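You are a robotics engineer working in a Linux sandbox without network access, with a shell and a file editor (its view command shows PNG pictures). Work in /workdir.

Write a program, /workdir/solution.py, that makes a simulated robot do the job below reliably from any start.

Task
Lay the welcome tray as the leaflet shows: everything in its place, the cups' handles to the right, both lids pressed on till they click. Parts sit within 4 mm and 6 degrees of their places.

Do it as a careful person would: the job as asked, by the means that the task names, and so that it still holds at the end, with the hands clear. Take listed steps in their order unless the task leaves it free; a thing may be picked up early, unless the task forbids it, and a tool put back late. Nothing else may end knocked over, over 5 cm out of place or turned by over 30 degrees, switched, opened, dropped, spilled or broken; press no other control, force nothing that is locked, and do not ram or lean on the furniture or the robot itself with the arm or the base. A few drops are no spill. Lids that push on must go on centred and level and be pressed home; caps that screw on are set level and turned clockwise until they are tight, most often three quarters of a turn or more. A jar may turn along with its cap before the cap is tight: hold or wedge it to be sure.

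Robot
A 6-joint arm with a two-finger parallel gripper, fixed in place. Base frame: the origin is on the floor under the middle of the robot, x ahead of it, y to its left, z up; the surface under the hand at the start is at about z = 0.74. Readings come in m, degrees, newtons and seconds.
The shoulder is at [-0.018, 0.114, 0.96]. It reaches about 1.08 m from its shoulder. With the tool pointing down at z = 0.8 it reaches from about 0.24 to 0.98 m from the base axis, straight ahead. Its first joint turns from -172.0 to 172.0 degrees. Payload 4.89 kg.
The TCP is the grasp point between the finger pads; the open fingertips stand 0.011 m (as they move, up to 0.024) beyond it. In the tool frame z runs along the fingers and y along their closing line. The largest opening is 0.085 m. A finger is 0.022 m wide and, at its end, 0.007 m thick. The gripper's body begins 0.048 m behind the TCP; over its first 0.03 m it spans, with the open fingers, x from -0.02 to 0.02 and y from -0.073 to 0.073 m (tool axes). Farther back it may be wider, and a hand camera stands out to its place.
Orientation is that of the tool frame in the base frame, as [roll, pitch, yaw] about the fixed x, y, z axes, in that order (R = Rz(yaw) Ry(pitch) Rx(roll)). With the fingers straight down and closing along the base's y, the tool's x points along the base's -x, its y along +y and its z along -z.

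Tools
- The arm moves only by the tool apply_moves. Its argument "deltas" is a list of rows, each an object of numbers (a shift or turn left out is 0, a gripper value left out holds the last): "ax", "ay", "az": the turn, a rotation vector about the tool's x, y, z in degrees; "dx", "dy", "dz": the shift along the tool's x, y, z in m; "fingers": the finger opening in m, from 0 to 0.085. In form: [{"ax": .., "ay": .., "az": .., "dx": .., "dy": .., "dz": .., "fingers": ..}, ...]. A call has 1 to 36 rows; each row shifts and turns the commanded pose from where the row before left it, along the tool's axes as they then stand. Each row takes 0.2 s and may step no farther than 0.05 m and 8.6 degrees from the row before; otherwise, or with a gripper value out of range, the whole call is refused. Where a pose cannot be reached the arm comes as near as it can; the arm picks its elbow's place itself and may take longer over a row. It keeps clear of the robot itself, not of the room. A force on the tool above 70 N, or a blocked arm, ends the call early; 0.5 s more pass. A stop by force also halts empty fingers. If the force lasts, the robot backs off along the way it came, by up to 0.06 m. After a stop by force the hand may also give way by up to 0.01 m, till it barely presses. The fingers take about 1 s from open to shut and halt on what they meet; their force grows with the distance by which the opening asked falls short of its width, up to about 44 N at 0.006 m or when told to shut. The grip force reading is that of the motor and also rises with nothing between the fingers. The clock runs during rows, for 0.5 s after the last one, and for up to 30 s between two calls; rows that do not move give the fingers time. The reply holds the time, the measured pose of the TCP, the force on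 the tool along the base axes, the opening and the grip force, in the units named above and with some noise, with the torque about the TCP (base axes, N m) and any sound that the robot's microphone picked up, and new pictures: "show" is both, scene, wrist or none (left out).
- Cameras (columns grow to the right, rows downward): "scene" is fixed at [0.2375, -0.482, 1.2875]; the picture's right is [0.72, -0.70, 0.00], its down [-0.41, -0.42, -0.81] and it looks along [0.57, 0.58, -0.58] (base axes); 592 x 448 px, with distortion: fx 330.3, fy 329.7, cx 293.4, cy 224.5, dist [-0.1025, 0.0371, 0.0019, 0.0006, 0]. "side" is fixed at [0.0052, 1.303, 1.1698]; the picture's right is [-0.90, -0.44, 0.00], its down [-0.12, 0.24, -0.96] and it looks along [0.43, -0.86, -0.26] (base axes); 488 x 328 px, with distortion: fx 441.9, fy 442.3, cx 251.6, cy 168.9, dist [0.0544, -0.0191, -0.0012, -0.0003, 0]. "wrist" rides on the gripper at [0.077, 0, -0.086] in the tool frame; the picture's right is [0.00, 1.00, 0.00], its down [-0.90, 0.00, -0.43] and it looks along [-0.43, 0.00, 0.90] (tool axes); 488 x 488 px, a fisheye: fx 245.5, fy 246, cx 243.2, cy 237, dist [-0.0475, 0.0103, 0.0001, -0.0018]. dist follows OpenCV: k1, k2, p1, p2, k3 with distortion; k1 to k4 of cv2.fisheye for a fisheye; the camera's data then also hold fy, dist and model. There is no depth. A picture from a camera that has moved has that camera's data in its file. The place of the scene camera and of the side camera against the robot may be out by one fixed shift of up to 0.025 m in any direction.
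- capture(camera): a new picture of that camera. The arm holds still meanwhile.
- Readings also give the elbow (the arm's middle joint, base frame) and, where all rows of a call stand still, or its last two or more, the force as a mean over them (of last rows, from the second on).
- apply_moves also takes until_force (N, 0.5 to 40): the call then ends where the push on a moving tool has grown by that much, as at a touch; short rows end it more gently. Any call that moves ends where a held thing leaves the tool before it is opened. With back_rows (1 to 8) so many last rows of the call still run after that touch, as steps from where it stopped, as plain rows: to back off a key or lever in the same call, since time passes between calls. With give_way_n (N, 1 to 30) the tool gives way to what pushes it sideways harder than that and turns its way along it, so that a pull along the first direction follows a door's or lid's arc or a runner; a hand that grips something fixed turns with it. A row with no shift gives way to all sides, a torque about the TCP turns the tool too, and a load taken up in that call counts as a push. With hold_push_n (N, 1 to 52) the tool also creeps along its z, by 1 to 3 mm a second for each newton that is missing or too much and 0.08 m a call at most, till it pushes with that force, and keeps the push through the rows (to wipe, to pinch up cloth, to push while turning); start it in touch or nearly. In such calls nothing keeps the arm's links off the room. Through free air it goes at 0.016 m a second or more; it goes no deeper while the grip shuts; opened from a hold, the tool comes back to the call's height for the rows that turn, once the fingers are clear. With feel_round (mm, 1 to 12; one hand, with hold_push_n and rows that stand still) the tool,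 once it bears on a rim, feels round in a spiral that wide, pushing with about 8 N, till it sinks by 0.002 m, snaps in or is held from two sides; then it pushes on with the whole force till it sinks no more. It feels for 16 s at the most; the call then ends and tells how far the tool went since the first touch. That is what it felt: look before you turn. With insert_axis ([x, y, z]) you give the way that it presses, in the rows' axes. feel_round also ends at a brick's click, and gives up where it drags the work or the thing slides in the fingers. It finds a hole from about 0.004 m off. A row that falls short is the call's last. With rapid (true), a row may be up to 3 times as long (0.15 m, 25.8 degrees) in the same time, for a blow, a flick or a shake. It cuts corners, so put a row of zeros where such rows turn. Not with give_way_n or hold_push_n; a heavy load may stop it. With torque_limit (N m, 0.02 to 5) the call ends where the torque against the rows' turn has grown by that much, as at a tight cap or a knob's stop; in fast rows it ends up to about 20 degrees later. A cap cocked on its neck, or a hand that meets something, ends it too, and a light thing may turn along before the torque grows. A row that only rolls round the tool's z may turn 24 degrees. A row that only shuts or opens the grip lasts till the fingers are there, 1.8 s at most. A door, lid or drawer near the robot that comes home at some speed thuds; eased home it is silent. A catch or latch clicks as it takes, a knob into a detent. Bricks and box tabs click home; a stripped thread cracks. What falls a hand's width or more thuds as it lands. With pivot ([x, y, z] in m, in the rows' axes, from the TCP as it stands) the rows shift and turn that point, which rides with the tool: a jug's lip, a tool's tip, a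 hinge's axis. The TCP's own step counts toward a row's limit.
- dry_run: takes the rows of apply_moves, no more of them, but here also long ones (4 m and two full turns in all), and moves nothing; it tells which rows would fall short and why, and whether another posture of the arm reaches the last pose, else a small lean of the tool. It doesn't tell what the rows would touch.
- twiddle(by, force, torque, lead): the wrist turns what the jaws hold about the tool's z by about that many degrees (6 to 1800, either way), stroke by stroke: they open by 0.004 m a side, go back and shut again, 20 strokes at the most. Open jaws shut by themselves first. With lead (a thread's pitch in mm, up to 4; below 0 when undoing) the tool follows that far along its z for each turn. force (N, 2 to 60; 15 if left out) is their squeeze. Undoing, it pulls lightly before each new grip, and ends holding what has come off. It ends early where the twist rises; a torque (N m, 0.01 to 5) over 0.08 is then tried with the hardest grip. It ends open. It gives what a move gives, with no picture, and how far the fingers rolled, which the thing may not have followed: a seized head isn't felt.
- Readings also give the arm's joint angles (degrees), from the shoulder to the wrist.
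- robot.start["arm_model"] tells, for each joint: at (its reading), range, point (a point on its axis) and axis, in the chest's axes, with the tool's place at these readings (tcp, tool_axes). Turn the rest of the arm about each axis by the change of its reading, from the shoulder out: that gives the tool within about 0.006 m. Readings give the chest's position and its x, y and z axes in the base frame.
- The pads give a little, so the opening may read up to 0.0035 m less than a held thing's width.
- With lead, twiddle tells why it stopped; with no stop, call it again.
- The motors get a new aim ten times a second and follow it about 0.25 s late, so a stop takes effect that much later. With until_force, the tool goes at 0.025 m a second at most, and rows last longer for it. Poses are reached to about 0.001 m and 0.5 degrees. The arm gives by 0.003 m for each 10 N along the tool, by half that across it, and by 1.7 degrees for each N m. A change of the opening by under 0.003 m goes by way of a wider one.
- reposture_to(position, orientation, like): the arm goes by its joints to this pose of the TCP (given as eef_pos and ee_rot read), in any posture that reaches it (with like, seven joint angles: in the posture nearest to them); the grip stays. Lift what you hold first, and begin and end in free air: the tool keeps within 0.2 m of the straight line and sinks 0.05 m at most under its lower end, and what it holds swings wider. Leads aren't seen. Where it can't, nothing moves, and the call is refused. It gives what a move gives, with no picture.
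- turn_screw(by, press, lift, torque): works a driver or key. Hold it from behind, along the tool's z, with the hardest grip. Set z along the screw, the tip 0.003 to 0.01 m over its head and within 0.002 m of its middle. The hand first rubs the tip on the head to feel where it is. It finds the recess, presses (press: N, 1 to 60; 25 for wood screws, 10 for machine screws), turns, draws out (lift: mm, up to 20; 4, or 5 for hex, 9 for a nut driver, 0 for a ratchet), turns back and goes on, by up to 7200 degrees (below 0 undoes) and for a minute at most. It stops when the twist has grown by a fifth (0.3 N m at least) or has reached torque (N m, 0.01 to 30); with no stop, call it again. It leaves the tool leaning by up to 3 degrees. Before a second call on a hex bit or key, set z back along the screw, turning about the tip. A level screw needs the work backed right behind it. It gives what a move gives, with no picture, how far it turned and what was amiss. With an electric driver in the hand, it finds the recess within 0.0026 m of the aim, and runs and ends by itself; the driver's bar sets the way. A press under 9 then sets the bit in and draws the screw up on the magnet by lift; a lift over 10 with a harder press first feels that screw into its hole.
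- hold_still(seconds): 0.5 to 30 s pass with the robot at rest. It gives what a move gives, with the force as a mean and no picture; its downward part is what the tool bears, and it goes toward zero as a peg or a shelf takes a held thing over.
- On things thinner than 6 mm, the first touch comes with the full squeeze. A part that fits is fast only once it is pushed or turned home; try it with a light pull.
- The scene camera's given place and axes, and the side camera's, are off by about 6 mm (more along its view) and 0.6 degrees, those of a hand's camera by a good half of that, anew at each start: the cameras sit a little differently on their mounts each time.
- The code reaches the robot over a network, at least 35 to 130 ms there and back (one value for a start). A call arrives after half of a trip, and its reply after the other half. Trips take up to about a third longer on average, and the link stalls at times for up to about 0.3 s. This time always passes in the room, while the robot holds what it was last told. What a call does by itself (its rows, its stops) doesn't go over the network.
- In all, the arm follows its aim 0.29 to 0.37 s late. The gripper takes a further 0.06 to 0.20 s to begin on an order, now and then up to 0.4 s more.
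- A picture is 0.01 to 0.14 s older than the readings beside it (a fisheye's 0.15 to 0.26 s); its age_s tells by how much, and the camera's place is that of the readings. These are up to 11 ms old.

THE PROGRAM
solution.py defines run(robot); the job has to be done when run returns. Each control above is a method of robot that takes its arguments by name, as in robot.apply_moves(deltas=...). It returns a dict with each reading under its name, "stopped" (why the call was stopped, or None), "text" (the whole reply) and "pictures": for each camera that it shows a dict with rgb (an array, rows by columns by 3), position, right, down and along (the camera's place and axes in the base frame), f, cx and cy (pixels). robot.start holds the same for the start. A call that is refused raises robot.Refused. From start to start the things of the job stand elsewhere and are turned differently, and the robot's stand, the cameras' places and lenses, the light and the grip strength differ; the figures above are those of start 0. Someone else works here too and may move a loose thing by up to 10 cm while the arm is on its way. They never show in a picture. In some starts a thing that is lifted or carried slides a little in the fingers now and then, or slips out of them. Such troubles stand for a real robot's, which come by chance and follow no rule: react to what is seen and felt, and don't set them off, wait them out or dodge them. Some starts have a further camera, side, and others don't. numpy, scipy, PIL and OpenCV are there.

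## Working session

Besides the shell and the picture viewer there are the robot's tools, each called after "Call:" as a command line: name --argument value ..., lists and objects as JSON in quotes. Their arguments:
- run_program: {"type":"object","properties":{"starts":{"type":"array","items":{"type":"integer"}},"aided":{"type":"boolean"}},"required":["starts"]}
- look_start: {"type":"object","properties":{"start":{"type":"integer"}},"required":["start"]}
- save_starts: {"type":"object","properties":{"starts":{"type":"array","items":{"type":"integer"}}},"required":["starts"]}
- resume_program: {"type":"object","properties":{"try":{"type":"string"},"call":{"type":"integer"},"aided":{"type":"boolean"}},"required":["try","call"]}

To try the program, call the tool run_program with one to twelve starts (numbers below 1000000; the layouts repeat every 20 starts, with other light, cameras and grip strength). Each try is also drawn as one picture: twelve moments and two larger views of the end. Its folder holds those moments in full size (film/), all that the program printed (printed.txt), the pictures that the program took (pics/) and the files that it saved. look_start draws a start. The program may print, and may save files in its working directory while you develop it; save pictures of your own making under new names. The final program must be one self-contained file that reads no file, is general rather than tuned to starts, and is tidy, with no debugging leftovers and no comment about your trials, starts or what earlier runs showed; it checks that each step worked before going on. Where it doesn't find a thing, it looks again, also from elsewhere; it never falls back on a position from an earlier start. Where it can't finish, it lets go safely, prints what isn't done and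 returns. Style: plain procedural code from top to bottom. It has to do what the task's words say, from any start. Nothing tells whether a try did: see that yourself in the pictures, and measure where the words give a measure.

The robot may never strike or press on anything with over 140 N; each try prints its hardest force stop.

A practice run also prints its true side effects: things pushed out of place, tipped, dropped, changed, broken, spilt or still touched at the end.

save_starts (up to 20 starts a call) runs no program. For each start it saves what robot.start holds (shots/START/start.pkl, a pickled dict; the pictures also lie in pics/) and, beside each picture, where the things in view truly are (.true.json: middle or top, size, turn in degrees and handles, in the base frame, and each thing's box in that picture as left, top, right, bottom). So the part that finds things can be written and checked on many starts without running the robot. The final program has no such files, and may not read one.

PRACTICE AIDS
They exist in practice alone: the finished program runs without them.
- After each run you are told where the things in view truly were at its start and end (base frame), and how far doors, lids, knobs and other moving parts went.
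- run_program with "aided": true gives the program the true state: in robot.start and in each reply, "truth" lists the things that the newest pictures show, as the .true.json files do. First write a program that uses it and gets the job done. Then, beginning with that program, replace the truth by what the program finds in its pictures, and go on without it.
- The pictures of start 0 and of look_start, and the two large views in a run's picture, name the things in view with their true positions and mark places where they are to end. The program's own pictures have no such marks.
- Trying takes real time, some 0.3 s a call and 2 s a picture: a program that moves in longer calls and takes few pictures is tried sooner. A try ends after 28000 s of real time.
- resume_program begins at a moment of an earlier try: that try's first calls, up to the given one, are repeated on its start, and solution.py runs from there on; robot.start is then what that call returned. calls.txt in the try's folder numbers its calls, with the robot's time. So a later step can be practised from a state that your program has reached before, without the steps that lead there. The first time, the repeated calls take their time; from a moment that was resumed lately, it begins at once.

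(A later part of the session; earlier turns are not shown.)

View /workdir/v/a.png

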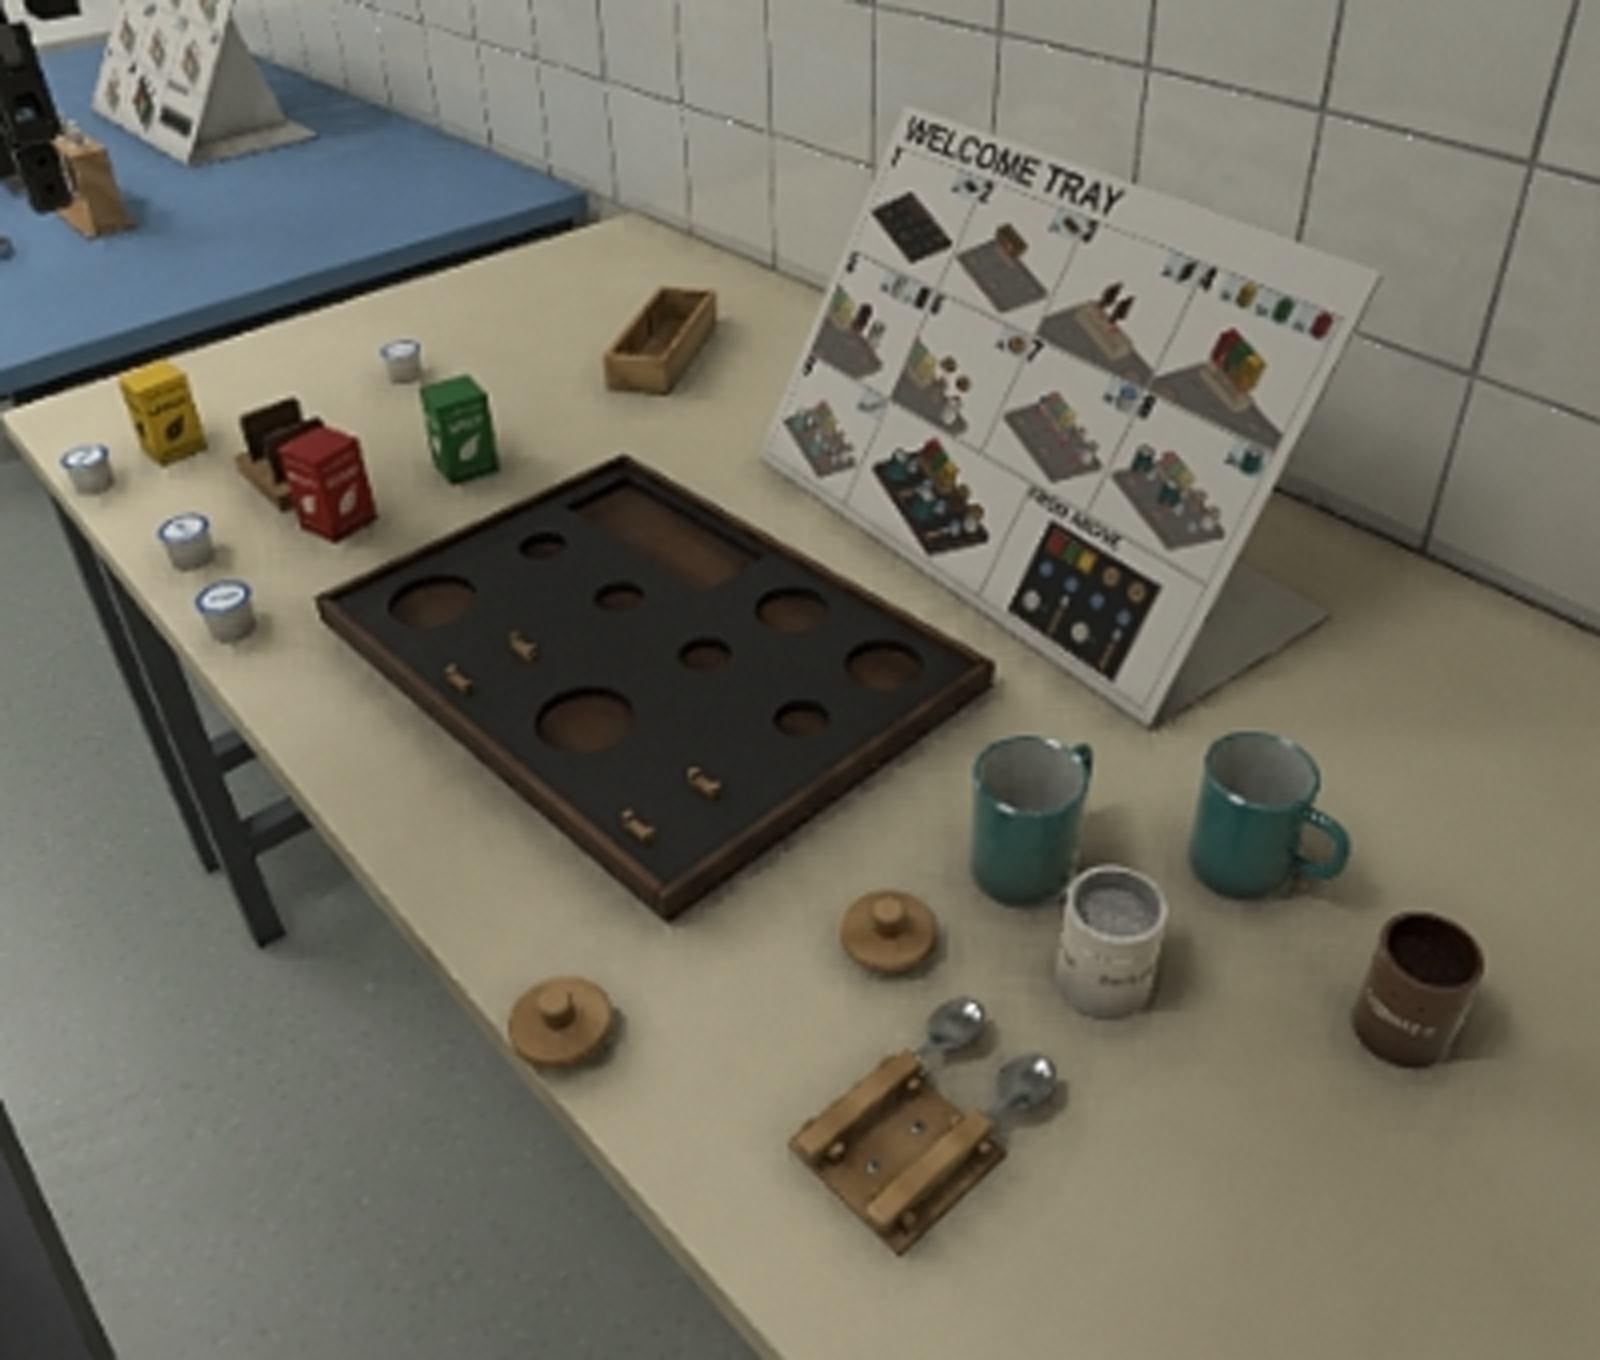

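View /workdir/v/sc0.png

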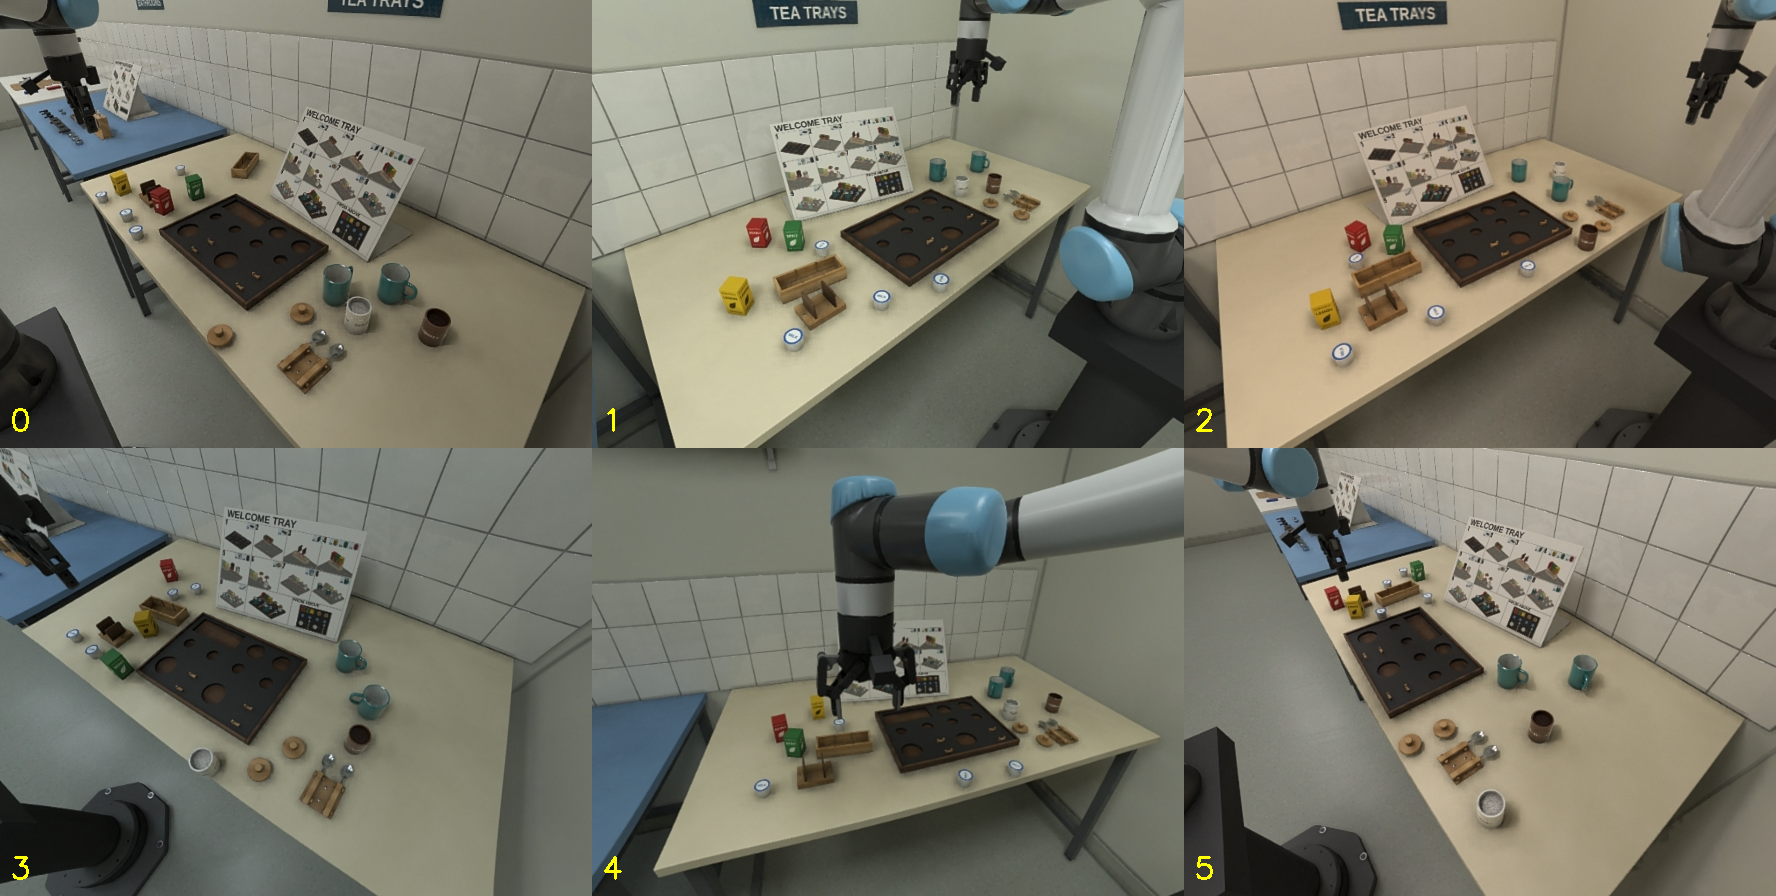

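View /workdir/v/sc6.png

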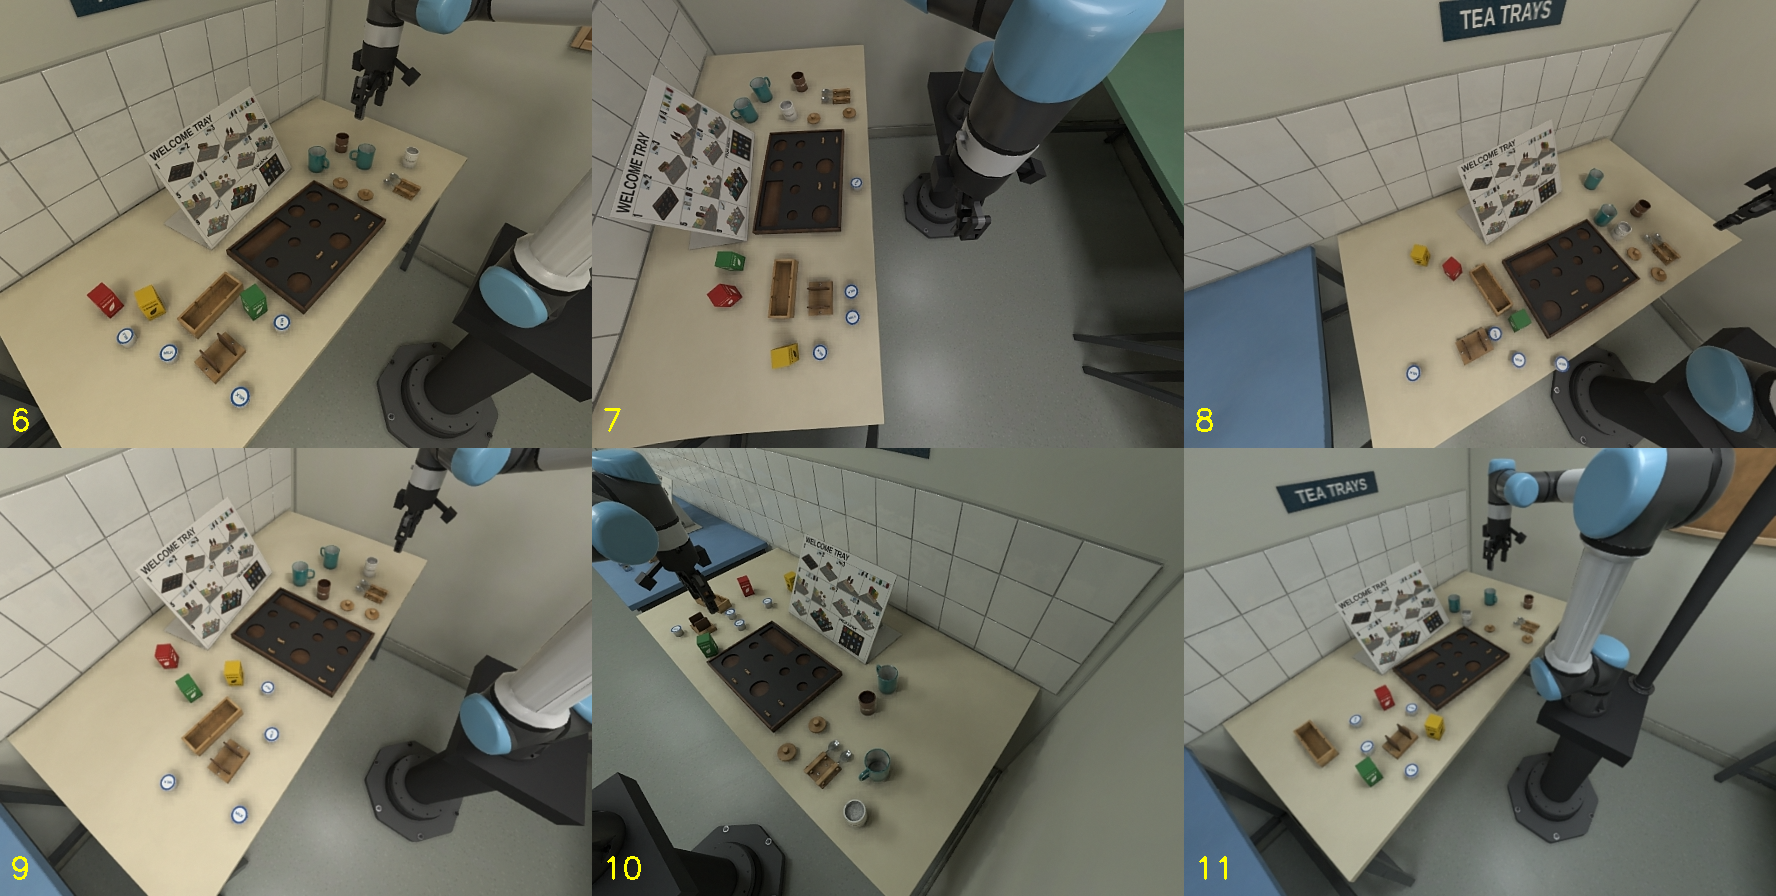

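View /workdir/v/sc12.png

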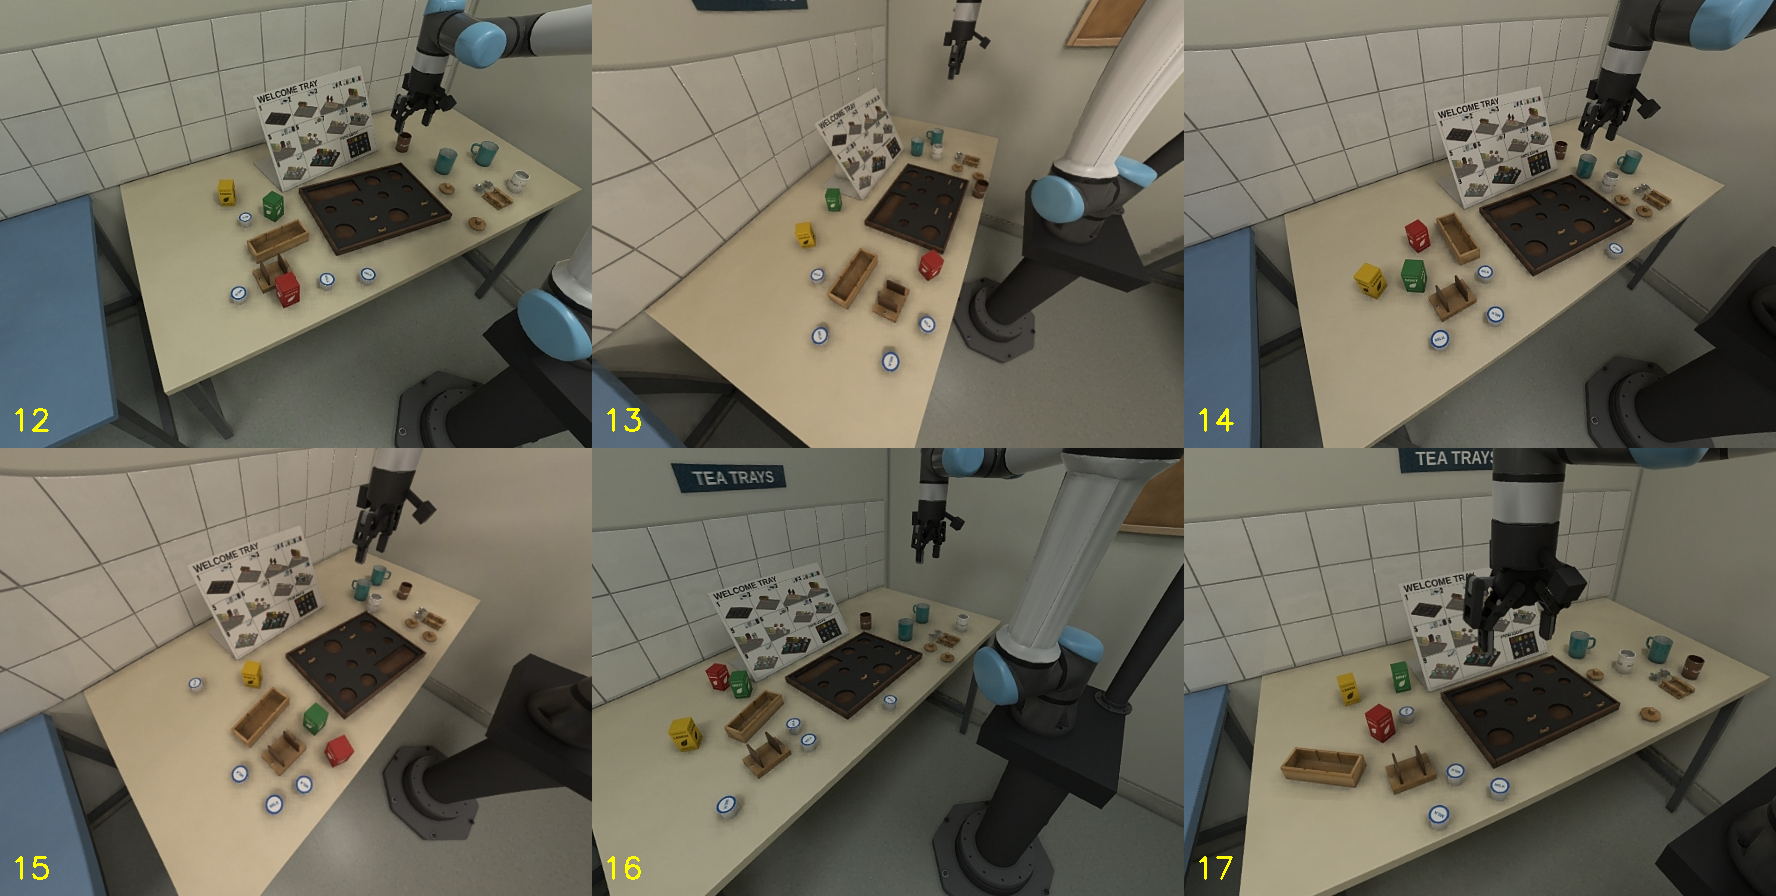

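```bash
cd /workdir; python3 -c "
import json,glob
for i in range(20):
    T={}
    for c in ['scene','wrist','side']:
        try: d=json.load(open(f'shots/{i}/pics/000_{c}.true.json'))
        except Exception as e: continue
        for t in d['things']:
            T[(t['name'],tuple(t['centre']))]=t
    print(i,len(T),' | '.join(f\"{k[0].replace('wood-handled ','').replace(' portion','').replace(' tea pack','').replace(' canister','')} {t['centre'][0]:.2f},{t['centre'][1]:.2f},{t['yaw']:.0f}\" for k,t in sorted(T.items())))
    if i in (0,1,2): print(set((k[0],tuple(t['size']),tuple(t['foot_top_z']),tuple(t.keys())) for k,t in T.items()) if i==2 else '')
"
```

```text
0 16 brown coffee 0.69,-0.40,34 | divider 0.52,0.46,-90 | divider 0.52,0.51,-90 | green 0.63,0.40,171 | milk 0.39,0.59,52 | milk 0.40,0.32,155 | milk 0.41,0.43,-85 | red 0.51,0.39,-165 | tea rack 0.87,0.45,-145 | teal cup 0.64,-0.20,2 | teal cup 0.72,-0.29,-87 | walnut tray 0.59,0.10,-87 | white sugar 0.60,-0.28,-20 | spoon 0.48,-0.29,-90 | spoon 0.48,-0.25,-90 | yellow 0.46,0.61,-176

1 16 brown coffee 0.59,-0.32,-122 | divider 0.52,0.41,-90 | divider 0.52,0.46,-90 | green 0.76,0.36,-36 | milk 0.40,0.19,120 | milk 0.44,0.33,-150 | milk 0.48,0.52,-154 | red 0.83,0.43,45 | tea rack 0.60,0.41,81 | teal cup 0.72,-0.42,174 | teal cup 0.78,-0.24,167 | walnut tray 0.58,0.06,-89 | white sugar 0.66,-0.21,-116 | spoon 0.48,-0.34,-90 | spoon 0.48,-0.30,-90 | yellow 0.64,0.56,-140

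2 16 brown coffee 0.45,-0.01,94 | divider 0.57,0.51,-90 | divider 0.57,0.56,-90 | green 0.75,0.42,-37 | milk 0.47,0.20,-98 | milk 0.50,0.64,-7 | milk 0.75,0.53,121 | red 0.82,0.49,21 | tea rack 0.66,0.48,-92 | teal cup 0.67,-0.17,-99 | teal cup 0.87,-0.15,-71 | walnut tray 0.65,0.16,-93 | white sugar 0.78,-0.27,37 | spoon 0.53,-0.20,-90 | spoon 0.53,-0.24,-90 | yellow 0.62,0.64,-10
{('yellow tea pack', (0.042, 0.042, 0.072), (0.74, 0.812), ('name', 'centre', 'size', 'yaw', 'tilt', 'foot_top_z', 'box')), ('divider', (0.004, 0.05, 0.054), (0.744, 0.798), ('name', 'centre', 'size', 'yaw', 'tilt', 'foot_top_z', 'box')), ('green tea pack', (0.042, 0.042, 0.072), (0.74, 0.812), ('name', 'centre', 'size', 'yaw', 'tilt', 'foot_top_z', 'box')), ('brown coffee canister', (0.048, 0.048, 0.06), (0.74, 0.8), ('name', 'centre', 'size', 'yaw', 'tilt', 'foot_top_z', 'box')), ('teal cup', (0.087, 0.059, 0.072), (0.74, 0.812), ('name', 'centre', 'size', 'yaw', 'tilt', 'foot_top_z', 'box')), ('white sugar canister', (0.048, 0.048, 0.06), (0.74, 0.8), ('name', 'centre', 'size', 'yaw', 'tilt', 'foot_top_z', 'box')), ('tea rack', (0.158, 0.058, 0.036), (0.74, 0.776), ('name', 'centre', 'size', 'yaw', 'tilt', 'foot_top_z', 'box')), ('red tea pack', (0.042, 0.042, 0.072), (0.74, 0.812), ('name', 'centre', 'size', 'yaw', 'tilt', 'foot_top_z', 'box')), ('wood-handled spoon', (0.024, 0.114, 0.009), (0.75, 0.759), ('name', 'centre', 'size', 'yaw', 'tilt', 'foot_top_z', 'box')), ('milk portion', (0.037, 0.037, 0.028), (0.74, 0.768), ('name', 'centre', 'size', 'yaw', 'tilt', 'foot_top_z', 'box')), ('walnut tray', (0.38, 0.27, 0.027), (0.74, 0.767), ('name', 'centre', 'size', 'yaw', 'tilt', 'foot_top_z', 'box'))}
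3 16 brown coffee 0.64,-0.68,180 | divider 0.57,0.06,-90 | divider 0.57,0.11,-90 | green 0.49,-0.06,-90 | milk 0.49,0.07,114 | milk 0.80,0.06,4 | milk 0.86,0.02,-150 | red 0.88,0.17,137 | tea rack 0.72,0.03,-84 | teal cup 0.73,-0.66,107 | teal cup 0.83,-0.58,-101 | walnut tray 0.65,-0.29,-89 | white sugar 0.43,-0.44,-73 | spoon 0.53,-0.69,-90 | spoon 0.53,-0.65,-90 | yellow 0.64,0.00,-137
4 16 brown coffee 0.70,-0.32,-8 | divider 0.62,0.51,-90 | divider 0.62,0.56,-90 | green 0.72,0.58,-111 | milk 0.48,0.03,-141 | milk 0.49,0.17,-33 | milk 0.80,0.45,40 | red 0.81,0.62,-171 | tea rack 0.70,0.45,-94 | teal cup 0.84,-0.16,124 | teal cup 0.90,-0.27,168 | walnut tray 0.70,0.13,-90 | white sugar 0.71,-0.13,-86 | spoon 0.58,-0.24,-90 | spoon 0.58,-0.20,-90 | yellow 0.90,0.51,-178
5 16 brown coffee 0.74,-0.27,143 | divider 0.62,0.51,-90 | divider 0.62,0.56,-90 | green 0.89,0.57,178 | milk 0.65,0.39,86 | milk 0.82,0.38,-85 | milk 0.85,0.64,83 | red 0.54,0.57,1 | tea rack 0.75,0.48,-176 | teal cup 0.80,-0.12,-73 | teal cup 0.93,-0.23,-134 | walnut tray 0.63,0.15,-92 | white sugar 0.55,-0.34,157 | spoon 0.58,-0.24,-90 | spoon 0.58,-0.20,-90 | yellow 0.58,0.45,151
6 16 brown coffee 0.76,-0.27,141 | divider 0.52,0.51,-90 | divider 0.52,0.56,-90 | green 0.54,0.40,79 | milk 0.47,0.40,129 | milk 0.60,0.60,-132 | milk 0.71,0.65,-4 | red 0.81,0.63,6 | tea rack 0.62,0.46,-86 | teal cup 0.65,-0.23,40 | teal cup 0.74,-0.12,174 | walnut tray 0.58,0.15,-91 | white sugar 0.52,-0.35,-30 | spoon 0.48,-0.24,-90 | spoon 0.48,-0.20,-90 | yellow 0.73,0.56,-18
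7 16 brown coffee 0.67,-0.24,-117 | divider 0.57,0.56,-90 | divider 0.57,0.61,-90 | green 0.83,0.47,-3 | milk 0.46,0.24,61 | milk 0.48,0.64,-168 | milk 0.48,0.57,17 | red 0.83,0.57,130 | tea rack 0.67,0.55,-92 | teal cup 0.81,-0.21,-116 | teal cup 0.88,-0.09,30 | walnut tray 0.64,0.20,-92 | white sugar 0.70,-0.08,74 | spoon 0.53,-0.19,-90 | spoon 0.53,-0.15,-90 | yellow 0.65,0.72,-82
8 16 brown coffee 0.59,-0.32,47 | divider 0.47,0.46,-90 | divider 0.47,0.51,-90 | green 0.47,0.34,-2 | milk 0.32,0.30,54 | milk 0.38,0.39,-129 | milk 0.47,0.42,-13 | red 0.70,0.45,112 | tea rack 0.59,0.37,-174 | teal cup 0.64,-0.16,-69 | teal cup 0.81,-0.26,-39 | walnut tray 0.52,0.10,-90 | white sugar 0.56,-0.16,-90 | spoon 0.43,-0.29,-90 | spoon 0.45,-0.25,-93 | yellow 0.79,0.53,141
9 16 brown coffee 0.72,-0.20,64 | divider 0.62,0.41,-90 | divider 0.62,0.46,-90 | green 0.83,0.35,163 | milk 0.52,0.52,-173 | milk 0.65,0.22,-9 | milk 0.70,0.56,29 | red 0.97,0.31,-52 | tea rack 0.71,0.39,-98 | teal cup 0.80,-0.38,-11 | teal cup 0.82,-0.23,-155 | walnut tray 0.68,0.00,179 | white sugar 0.64,-0.42,-31 | spoon 0.58,-0.34,-90 | spoon 0.58,-0.30,-90 | yellow 0.76,0.24,125
10 16 brown coffee 0.72,-0.18,-174 | divider 0.57,0.51,-90 | divider 0.57,0.56,-90 | green 0.53,0.39,-116 | milk 0.67,0.42,-1 | milk 0.68,0.51,-91 | milk 0.81,0.45,-45 | red 0.81,0.60,163 | tea rack 0.67,0.65,102 | teal cup 0.59,-0.33,171 | teal cup 0.82,-0.16,77 | walnut tray 0.62,0.15,-90 | white sugar 0.49,-0.36,74 | spoon 0.53,-0.24,-90 | spoon 0.53,-0.20,-90 | yellow 0.95,0.47,-93
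11 16 brown coffee 0.50,-0.48,-109 | divider 0.47,0.41,-90 | divider 0.47,0.46,-90 | green 0.45,0.56,78 | milk 0.37,0.48,25 | milk 0.53,0.51,64 | milk 0.63,0.47,139 | red 0.62,0.36,-109 | tea rack 0.68,0.59,-5 | teal cup 0.67,-0.40,163 | teal cup 0.78,-0.24,152 | walnut tray 0.55,0.07,-100 | white sugar 0.67,-0.19,-94 | spoon 0.43,-0.34,-90 | spoon 0.43,-0.30,-90 | yellow 0.40,0.35,-74
12 16 brown coffee 0.82,-0.17,14 | divider 0.52,0.46,-90 | divider 0.52,0.51,-90 | green 0.72,0.40,-63 | milk 0.41,0.28,-147 | milk 0.44,0.38,164 | milk 0.72,0.48,87 | red 0.45,0.48,180 | tea rack 0.61,0.43,-86 | teal cup 0.64,-0.38,27 | teal cup 0.67,-0.23,-54 | walnut tray 0.62,0.11,-96 | white sugar 0.47,-0.37,175 | spoon 0.48,-0.29,-90 | spoon 0.48,-0.25,-90 | yellow 0.83,0.50,154
13 16 brown coffee 0.34,-0.09,-10 | divider 0.47,0.41,-90 | divider 0.47,0.46,-90 | green 0.80,0.21,114 | milk 0.37,0.46,153 | milk 0.57,0.59,140 | milk 0.67,0.47,-167 | red 0.41,0.31,-121 | tea rack 0.58,0.42,88 | teal cup 0.62,-0.41,2 | teal cup 0.66,-0.26,113 | walnut tray 0.52,0.05,-90 | white sugar 0.57,-0.28,-87 | spoon 0.43,-0.34,-90 | spoon 0.43,-0.30,-90 | yellow 0.78,0.38,-51
14 16 brown coffee 0.85,-0.14,172 | divider 0.52,0.51,-90 | divider 0.52,0.56,-90 | green 0.60,0.59,-36 | milk 0.40,0.11,4 | milk 0.43,0.48,34 | milk 0.45,0.60,-103 | red 0.72,0.53,-171 | tea rack 0.67,0.43,174 | teal cup 0.64,-0.29,58 | teal cup 0.71,-0.14,-70 | walnut tray 0.59,0.14,-94 | white sugar 0.60,-0.12,178 | spoon 0.48,-0.24,-90 | spoon 0.48,-0.20,-90 | yellow 0.65,0.68,-145
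15 16 brown coffee 0.63,-0.29,-116 | divider 0.52,0.51,-90 | divider 0.52,0.56,-90 | green 0.52,0.43,179 | milk 0.43,0.56,10 | milk 0.55,0.64,12 | milk 0.83,0.58,-42 | red 0.42,0.45,69 | tea rack 0.62,0.51,-83 | teal cup 0.76,-0.31,-144 | teal cup 0.77,-0.14,-4 | walnut tray 0.57,0.16,81 | white sugar 0.68,-0.11,11 | spoon 0.48,-0.24,-90 | spoon 0.48,-0.20,-90 | yellow 0.73,0.45,-146
16 16 brown coffee 0.79,-0.16,106 | divider 0.52,0.46,-90 | divider 0.52,0.51,-90 | green 0.79,0.40,139 | milk 0.41,0.16,-7 | milk 0.46,0.61,142 | milk 0.54,0.39,-29 | red 0.88,0.43,-155 | tea rack 0.66,0.43,108 | teal cup 0.61,-0.20,-74 | teal cup 0.66,-0.36,-9 | walnut tray 0.60,0.09,-88 | white sugar 0.47,-0.40,-13 | spoon 0.48,-0.29,-90 | spoon 0.48,-0.25,-90 | yellow 0.71,0.59,-35
17 16 brown coffee 0.49,-0.42,-103 | divider 0.52,0.41,-90 | divider 0.52,0.46,-90 | green 0.82,0.37,-6 | milk 0.40,0.29,-132 | milk 0.47,0.36,41 | milk 0.69,0.39,160 | red 0.66,0.46,29 | tea rack 0.60,0.60,57 | teal cup 0.61,-0.40,-3 | teal cup 0.73,-0.20,-114 | walnut tray 0.60,0.09,-87 | white sugar 0.60,-0.26,-83 | spoon 0.48,-0.34,-90 | spoon 0.48,-0.30,-90 | yellow 0.83,0.51,-178
18 16 brown coffee 0.65,-0.41,-95 | divider 0.62,0.46,-90 | divider 0.62,0.51,-90 | green 0.85,0.28,-5 | milk 0.63,0.39,126 | milk 0.68,0.64,126 | milk 0.82,0.47,57 | red 0.96,0.46,-56 | tea rack 0.72,0.43,-99 | teal cup 0.80,-0.30,112 | teal cup 0.82,-0.18,-85 | walnut tray 0.63,0.11,90 | white sugar 0.97,-0.17,37 | spoon 0.58,-0.29,-90 | spoon 0.58,-0.25,-90 | yellow 0.93,0.38,13
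19 16 brown coffee 0.82,-0.28,-35 | divider 0.52,0.46,-90 | divider 0.52,0.51,-90 | green 0.78,0.38,165 | milk 0.41,0.35,-169 | milk 0.66,0.36,172 | milk 0.67,0.43,48 | red 0.67,0.52,-141 | tea rack 0.45,0.62,170 | teal cup 0.65,-0.19,99 | teal cup 0.79,-0.18,-5 | walnut tray 0.58,0.11,-87 | white sugar 0.55,-0.35,87 | spoon 0.48,-0.29,-90 | spoon 0.48,-0.25,-90 | yellow 0.59,0.54,-73
```

```bash
cd /workdir; cat > lib0.py <<'EOF'
import numpy as np, cv2, pickle, time
from scipy.spatial.transform import Rotation as Rot
S={}
def rot_of(r): return Rot.from_euler('xyz', r['ee_rot'], degrees=True).as_matrix()
def down(yaw=0.0, lean=0.0):
    return Rot.from_euler('z',yaw,degrees=True).as_matrix() @ np.diag([-1.,1,-1]) @ Rot.from_euler('y',lean,degrees=True).as_matrix()
def init(robot):
    S['robot']=robot; S['r']=robot.start; S['p']=np.array(robot.start['eef_pos']); S['R']=rot_of(robot.start); S['n']=0
def rows_to(p0,R0,p,R,step=0.045,ang=8.0):
    rv=Rot.from_matrix(R0.T@R).as_rotvec()
    n=int(max(1,np.ceil(np.linalg.norm(p-p0)/step),np.ceil(np.degrees(np.linalg.norm(rv))/ang)))
    rows=[];Rc=R0
    for i in range(n):
        d=Rc.T@((p-p0)/n); a=np.degrees(rv/n)
        rows.append(dict(dx=float(d[0]),dy=float(d[1]),dz=float(d[2]),ax=float(a[0]),ay=float(a[1]),az=float(a[2])))
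        Rc=Rc@Rot.from_rotvec(rv/n).as_matrix()
    return rows
def go(p,R=None,fingers=None,show=None,step=0.045,still=0,**kw):
    p=np.array(p,float); R=S['R'] if R is None else R
    rows=rows_to(S['p'],S['R'],p,R,step)+[{'dz':0.0} for _ in range(still)]
    if fingers is not None:
        for r in rows: r['fingers']=fingers
    while rows:
        k=dict(kw)
        if len(rows)<=36 and show: k['show']=show
        r=S['robot'].apply_moves(deltas=rows[:36],**k); rows=rows[36:]
        if r['stopped']: break
    S['r']=r; S['p']=p; S['R']=R
    print('go',np.round(p,4),'->',r['eef_pos'],r['ee_rot'],'F',r['wrist_force'],'op',r['opening'],r['grasp_force'],'t',r['clock'],r['stopped'])
    if r['stopped']:
        S['p']=np.array(r['eef_pos']); S['R']=rot_of(r); print(r['text'])
    return r
def snap(tag,cam='wrist'):
    r=S['robot'].capture(camera=cam)
    pickle.dump(r,open(f'{tag}.pkl','wb'))
    return r
EOF
cat lib0.py > solution.py; cat >> solution.py <<'EOF'
def run(robot):
    init(robot)
    print([a for a in dir(robot) if not a.startswith('_')])
    r=go([0.55,0.1,1.05],down(0),still=2)
    print(r['text'])
    r=snap('tray_hi'); print(r['text']); print(r.keys())
    go([0.62,0.1,0.93],down(0),still=2); snap('tray_lo')
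    go([0.62,0.1,1.0],down(0,-35),still=2); snap('leaf0')
    go([0.70,0.12,0.95],down(0,-45),still=2); snap('leaf1')
    go([0.70,0.0,0.95],down(0,-45),still=2); snap('leaf2')
    go([0.55,0.0,1.05],down(0),still=2)
    go([0.6,-0.28,0.98],down(0),still=2); snap('right')
    go([0.6,0.48,0.98],down(0),still=2); snap('left')
EOF
```

```text
(no output)
```

Call:
run_program --starts '[0]' --aided true

```text
start 0: the program ran to its end; ended at 21 s after 15 calls; force stops 0; side effects: none; picture: runs/003_start0/film.png
truly, at the start (base frame, m): walnut tray middle [0.59, 0.099, 0.753], turned -87.0 degrees; tea rack middle [0.873, 0.454, 0.758], turned -145.0 degrees; divider middle [0.519, 0.509, 0.771], turned -90.0 degrees; divider middle [0.519, 0.461, 0.771], turned -90.0 degrees; red tea pack middle [0.514, 0.394, 0.776], turned -165.0 degrees; green tea pack middle [0.63, 0.399, 0.776], turned 171.0 degrees; yellow tea pack middle [0.461, 0.606, 0.776], turned -176.0 degrees; brown coffee canister middle [0.686, -0.397, 0.77], turned 34.0 degrees; white sugar canister middle [0.603, -0.275, 0.77], turned -20.0 degrees; teal cup middle [0.644, -0.197, 0.776], turned 2.0 degrees; wood-handled spoon middle [0.482, -0.248, 0.754], turned -90.0 degrees; teal cup middle [0.721, -0.292, 0.776], turned -87.0 degrees; wood-handled spoon middle [0.482, -0.292, 0.754], turned -90.0 degrees; milk portion middle [0.41, 0.426, 0.754], turned -85.0 degrees; milk portion middle [0.398, 0.319, 0.754], turned 155.0 degrees; milk portion middle [0.389, 0.595, 0.754], turned 52.0 degrees
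truly, at the end (base frame, m): walnut tray middle [0.59, 0.099, 0.753], turned -87.0 degrees; tea rack middle [0.873, 0.454, 0.758], turned -145.0 degrees; divider middle [0.519, 0.509, 0.771], turned -90.0 degrees; divider middle [0.519, 0.461, 0.771], turned -90.0 degrees; red tea pack middle [0.514, 0.394, 0.776], turned -165.0 degrees; green tea pack middle [0.63, 0.399, 0.776], turned 171.0 degrees; yellow tea pack middle [0.461, 0.606, 0.776], turned -176.0 degrees; brown coffee canister middle [0.686, -0.397, 0.77], turned 34.0 degrees; white sugar canister middle [0.603, -0.275, 0.77], turned -20.0 degrees; teal cup middle [0.644, -0.197, 0.776], turned 2.0 degrees; wood-handled spoon middle [0.482, -0.248, 0.754], turned -90.0 degrees; teal cup middle [0.721, -0.292, 0.776], turned -87.0 degrees; wood-handled spoon middle [0.482, -0.292, 0.754], turned -90.0 degrees; milk portion middle [0.41, 0.426, 0.754], turned -85.0 degrees; milk portion middle [0.398, 0.319, 0.754], turned 155.0 degrees; milk portion middle [0.389, 0.595, 0.754], turned 52.0 degrees
['Refused', 'start']
go [0.55 0.1  1.05] -> [0.55, 0.1001, 1.05] [-180.0, 0.0, 180.0] F [0.7, 0.1, -0.1] op 0.0851 0.1 t 2.8 None
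clock: 2.8
eef_pos: [0.55, 0.1001, 1.05]
ee_rot: [-180.0, 0.0, 180.0]
wrist_force: [0.7, 0.1, -0.1]
mean force: [0.71, -0.43, 0.65]
wrist_torque: [0.0, 0.0, -0.01]
opening: 0.0851
grasp_force: 0.1
joint angles: [-4.0, 0.1, 0.0, 103.6, 103.7, 90.0, -4.0]
elbow: [0.06, 0.0081, 1.3839]
joints allow a turn about the tool's z of: [180.0, -170.0]
chest position: [-0.0001, -0.0002, 0.96]
chest axes: [[1.0, 0.0, 0.0], [0.0, 1.0, 0.0], [0.0, 0.0, 1.0]]
taken
dict_keys(['stopped', 'text', 'taken', 'truth', 'pictures'])
go [0.62 0.1  0.93] -> [0.6201, 0.1003, 0.9308] [-180.0, 0.0, 180.0] F [0.7, -0.1, -0.3] op 0.0851 0.1 t 4.9 None
go [0.62 0.1  1.  ] -> [0.6202, 0.1004, 1.0005] [-180.0, 34.9, 180.0] F [-0.5, 0.5, 0.4] op 0.0851 0.0 t 7.2 None
go [0.7  0.12 0.95] -> [0.6997, 0.1204, 0.9494] [-179.9, 45.1, 180.0] F [-0.1, -0.9, 0.8] op 0.0851 0.1 t 9.1 None
go [0.7  0.   0.95] -> [0.7, -0.0004, 0.9497] [-179.9, 45.1, 180.0] F [-0.1, -0.1, 0.8] op 0.0851 0.1 t 10.9 None
go [0.55 0.   1.05] -> [0.5496, -0.0004, 1.051] [179.8, 0.1, 179.8] F [0.3, 0.0, 0.8] op 0.0851 0.1 t 13.4 None
go [ 0.6  -0.28  0.98] -> [0.5992, -0.2811, 0.9816] [179.8, 0.1, 179.8] F [-0.3, -0.3, 0.0] op 0.0851 0.0 t 15.9 None
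go [0.6  0.48 0.98] -> [0.5998, 0.4804, 0.981] [179.8, 0.1, 179.8] F [-0.4, -0.3, -0.7] op 0.0851 0.0 t 20.6 None
```

```bash
cd /workdir; ls -R runs/003_start0; cat runs/003_start0/calls.txt | cut -c1-250; python3 -c "
import pickle,cv2,numpy as np
d='runs/003_start0/'
def L(n,rot=True,s=2):
    r=pickle.load(open(d+n+'.pkl','rb')); im=r['pictures']['wrist']['rgb'][:,:,::-1]
    if rot: im=im[::-1,::-1]
    return cv2.resize(im,None,fx=s,fy=s,interpolation=cv2.INTER_CUBIC)
cv2.imwrite('v/a.png',np.hstack([L('leaf1'),L('leaf2')]))
cv2.imwrite('v/b.png',np.hstack([L('tray_hi'),L('tray_lo')]))
cv2.imwrite('v/c.png',np.hstack([L('left'),L('right')]))
"
```

```text
runs/003_start0:
calls.txt
film
film.png
leaf0.pkl
leaf1.pkl
leaf2.pkl
left.pkl
pics
printed.txt
right.pkl
solution.py
tray_hi.pkl
tray_lo.pkl

runs/003_start0/film:
00_0s.png
01_0s.png
02_7s.png
03_7s.png
04_7s.png
05_13s.png
06_13s.png
07_21s.png
08_21s.png
09_21s.png
10_21s.png
11_21s.png

runs/003_start0/pics:
000_scene.json
000_scene.png
000_side.json
000_side.png
000_wrist.json
000_wrist.png
002_wrist.json
002_wrist.png
004_wrist.json
004_wrist.png
007_wrist.json
007_wrist.png
009_wrist.json
009_wrist.png
011_wrist.json
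011_wrist.png
015_wrist.json
015_wrist.png
018_wrist.json
018_wrist.png
1 2.8 s apply_moves
2 2.9 s capture
3 4.9 s apply_moves
4 5.0 s capture
5 7.2 s apply_moves
6 7.2 s capture
7 9.1 s apply_moves
8 9.1 s capture
9 10.9 s apply_moves
10 11.0 s capture
11 13.4 s apply_moves
12 15.9 s apply_moves
13 16.0 s capture
14 20.6 s apply_moves
15 20.7 s capture
```

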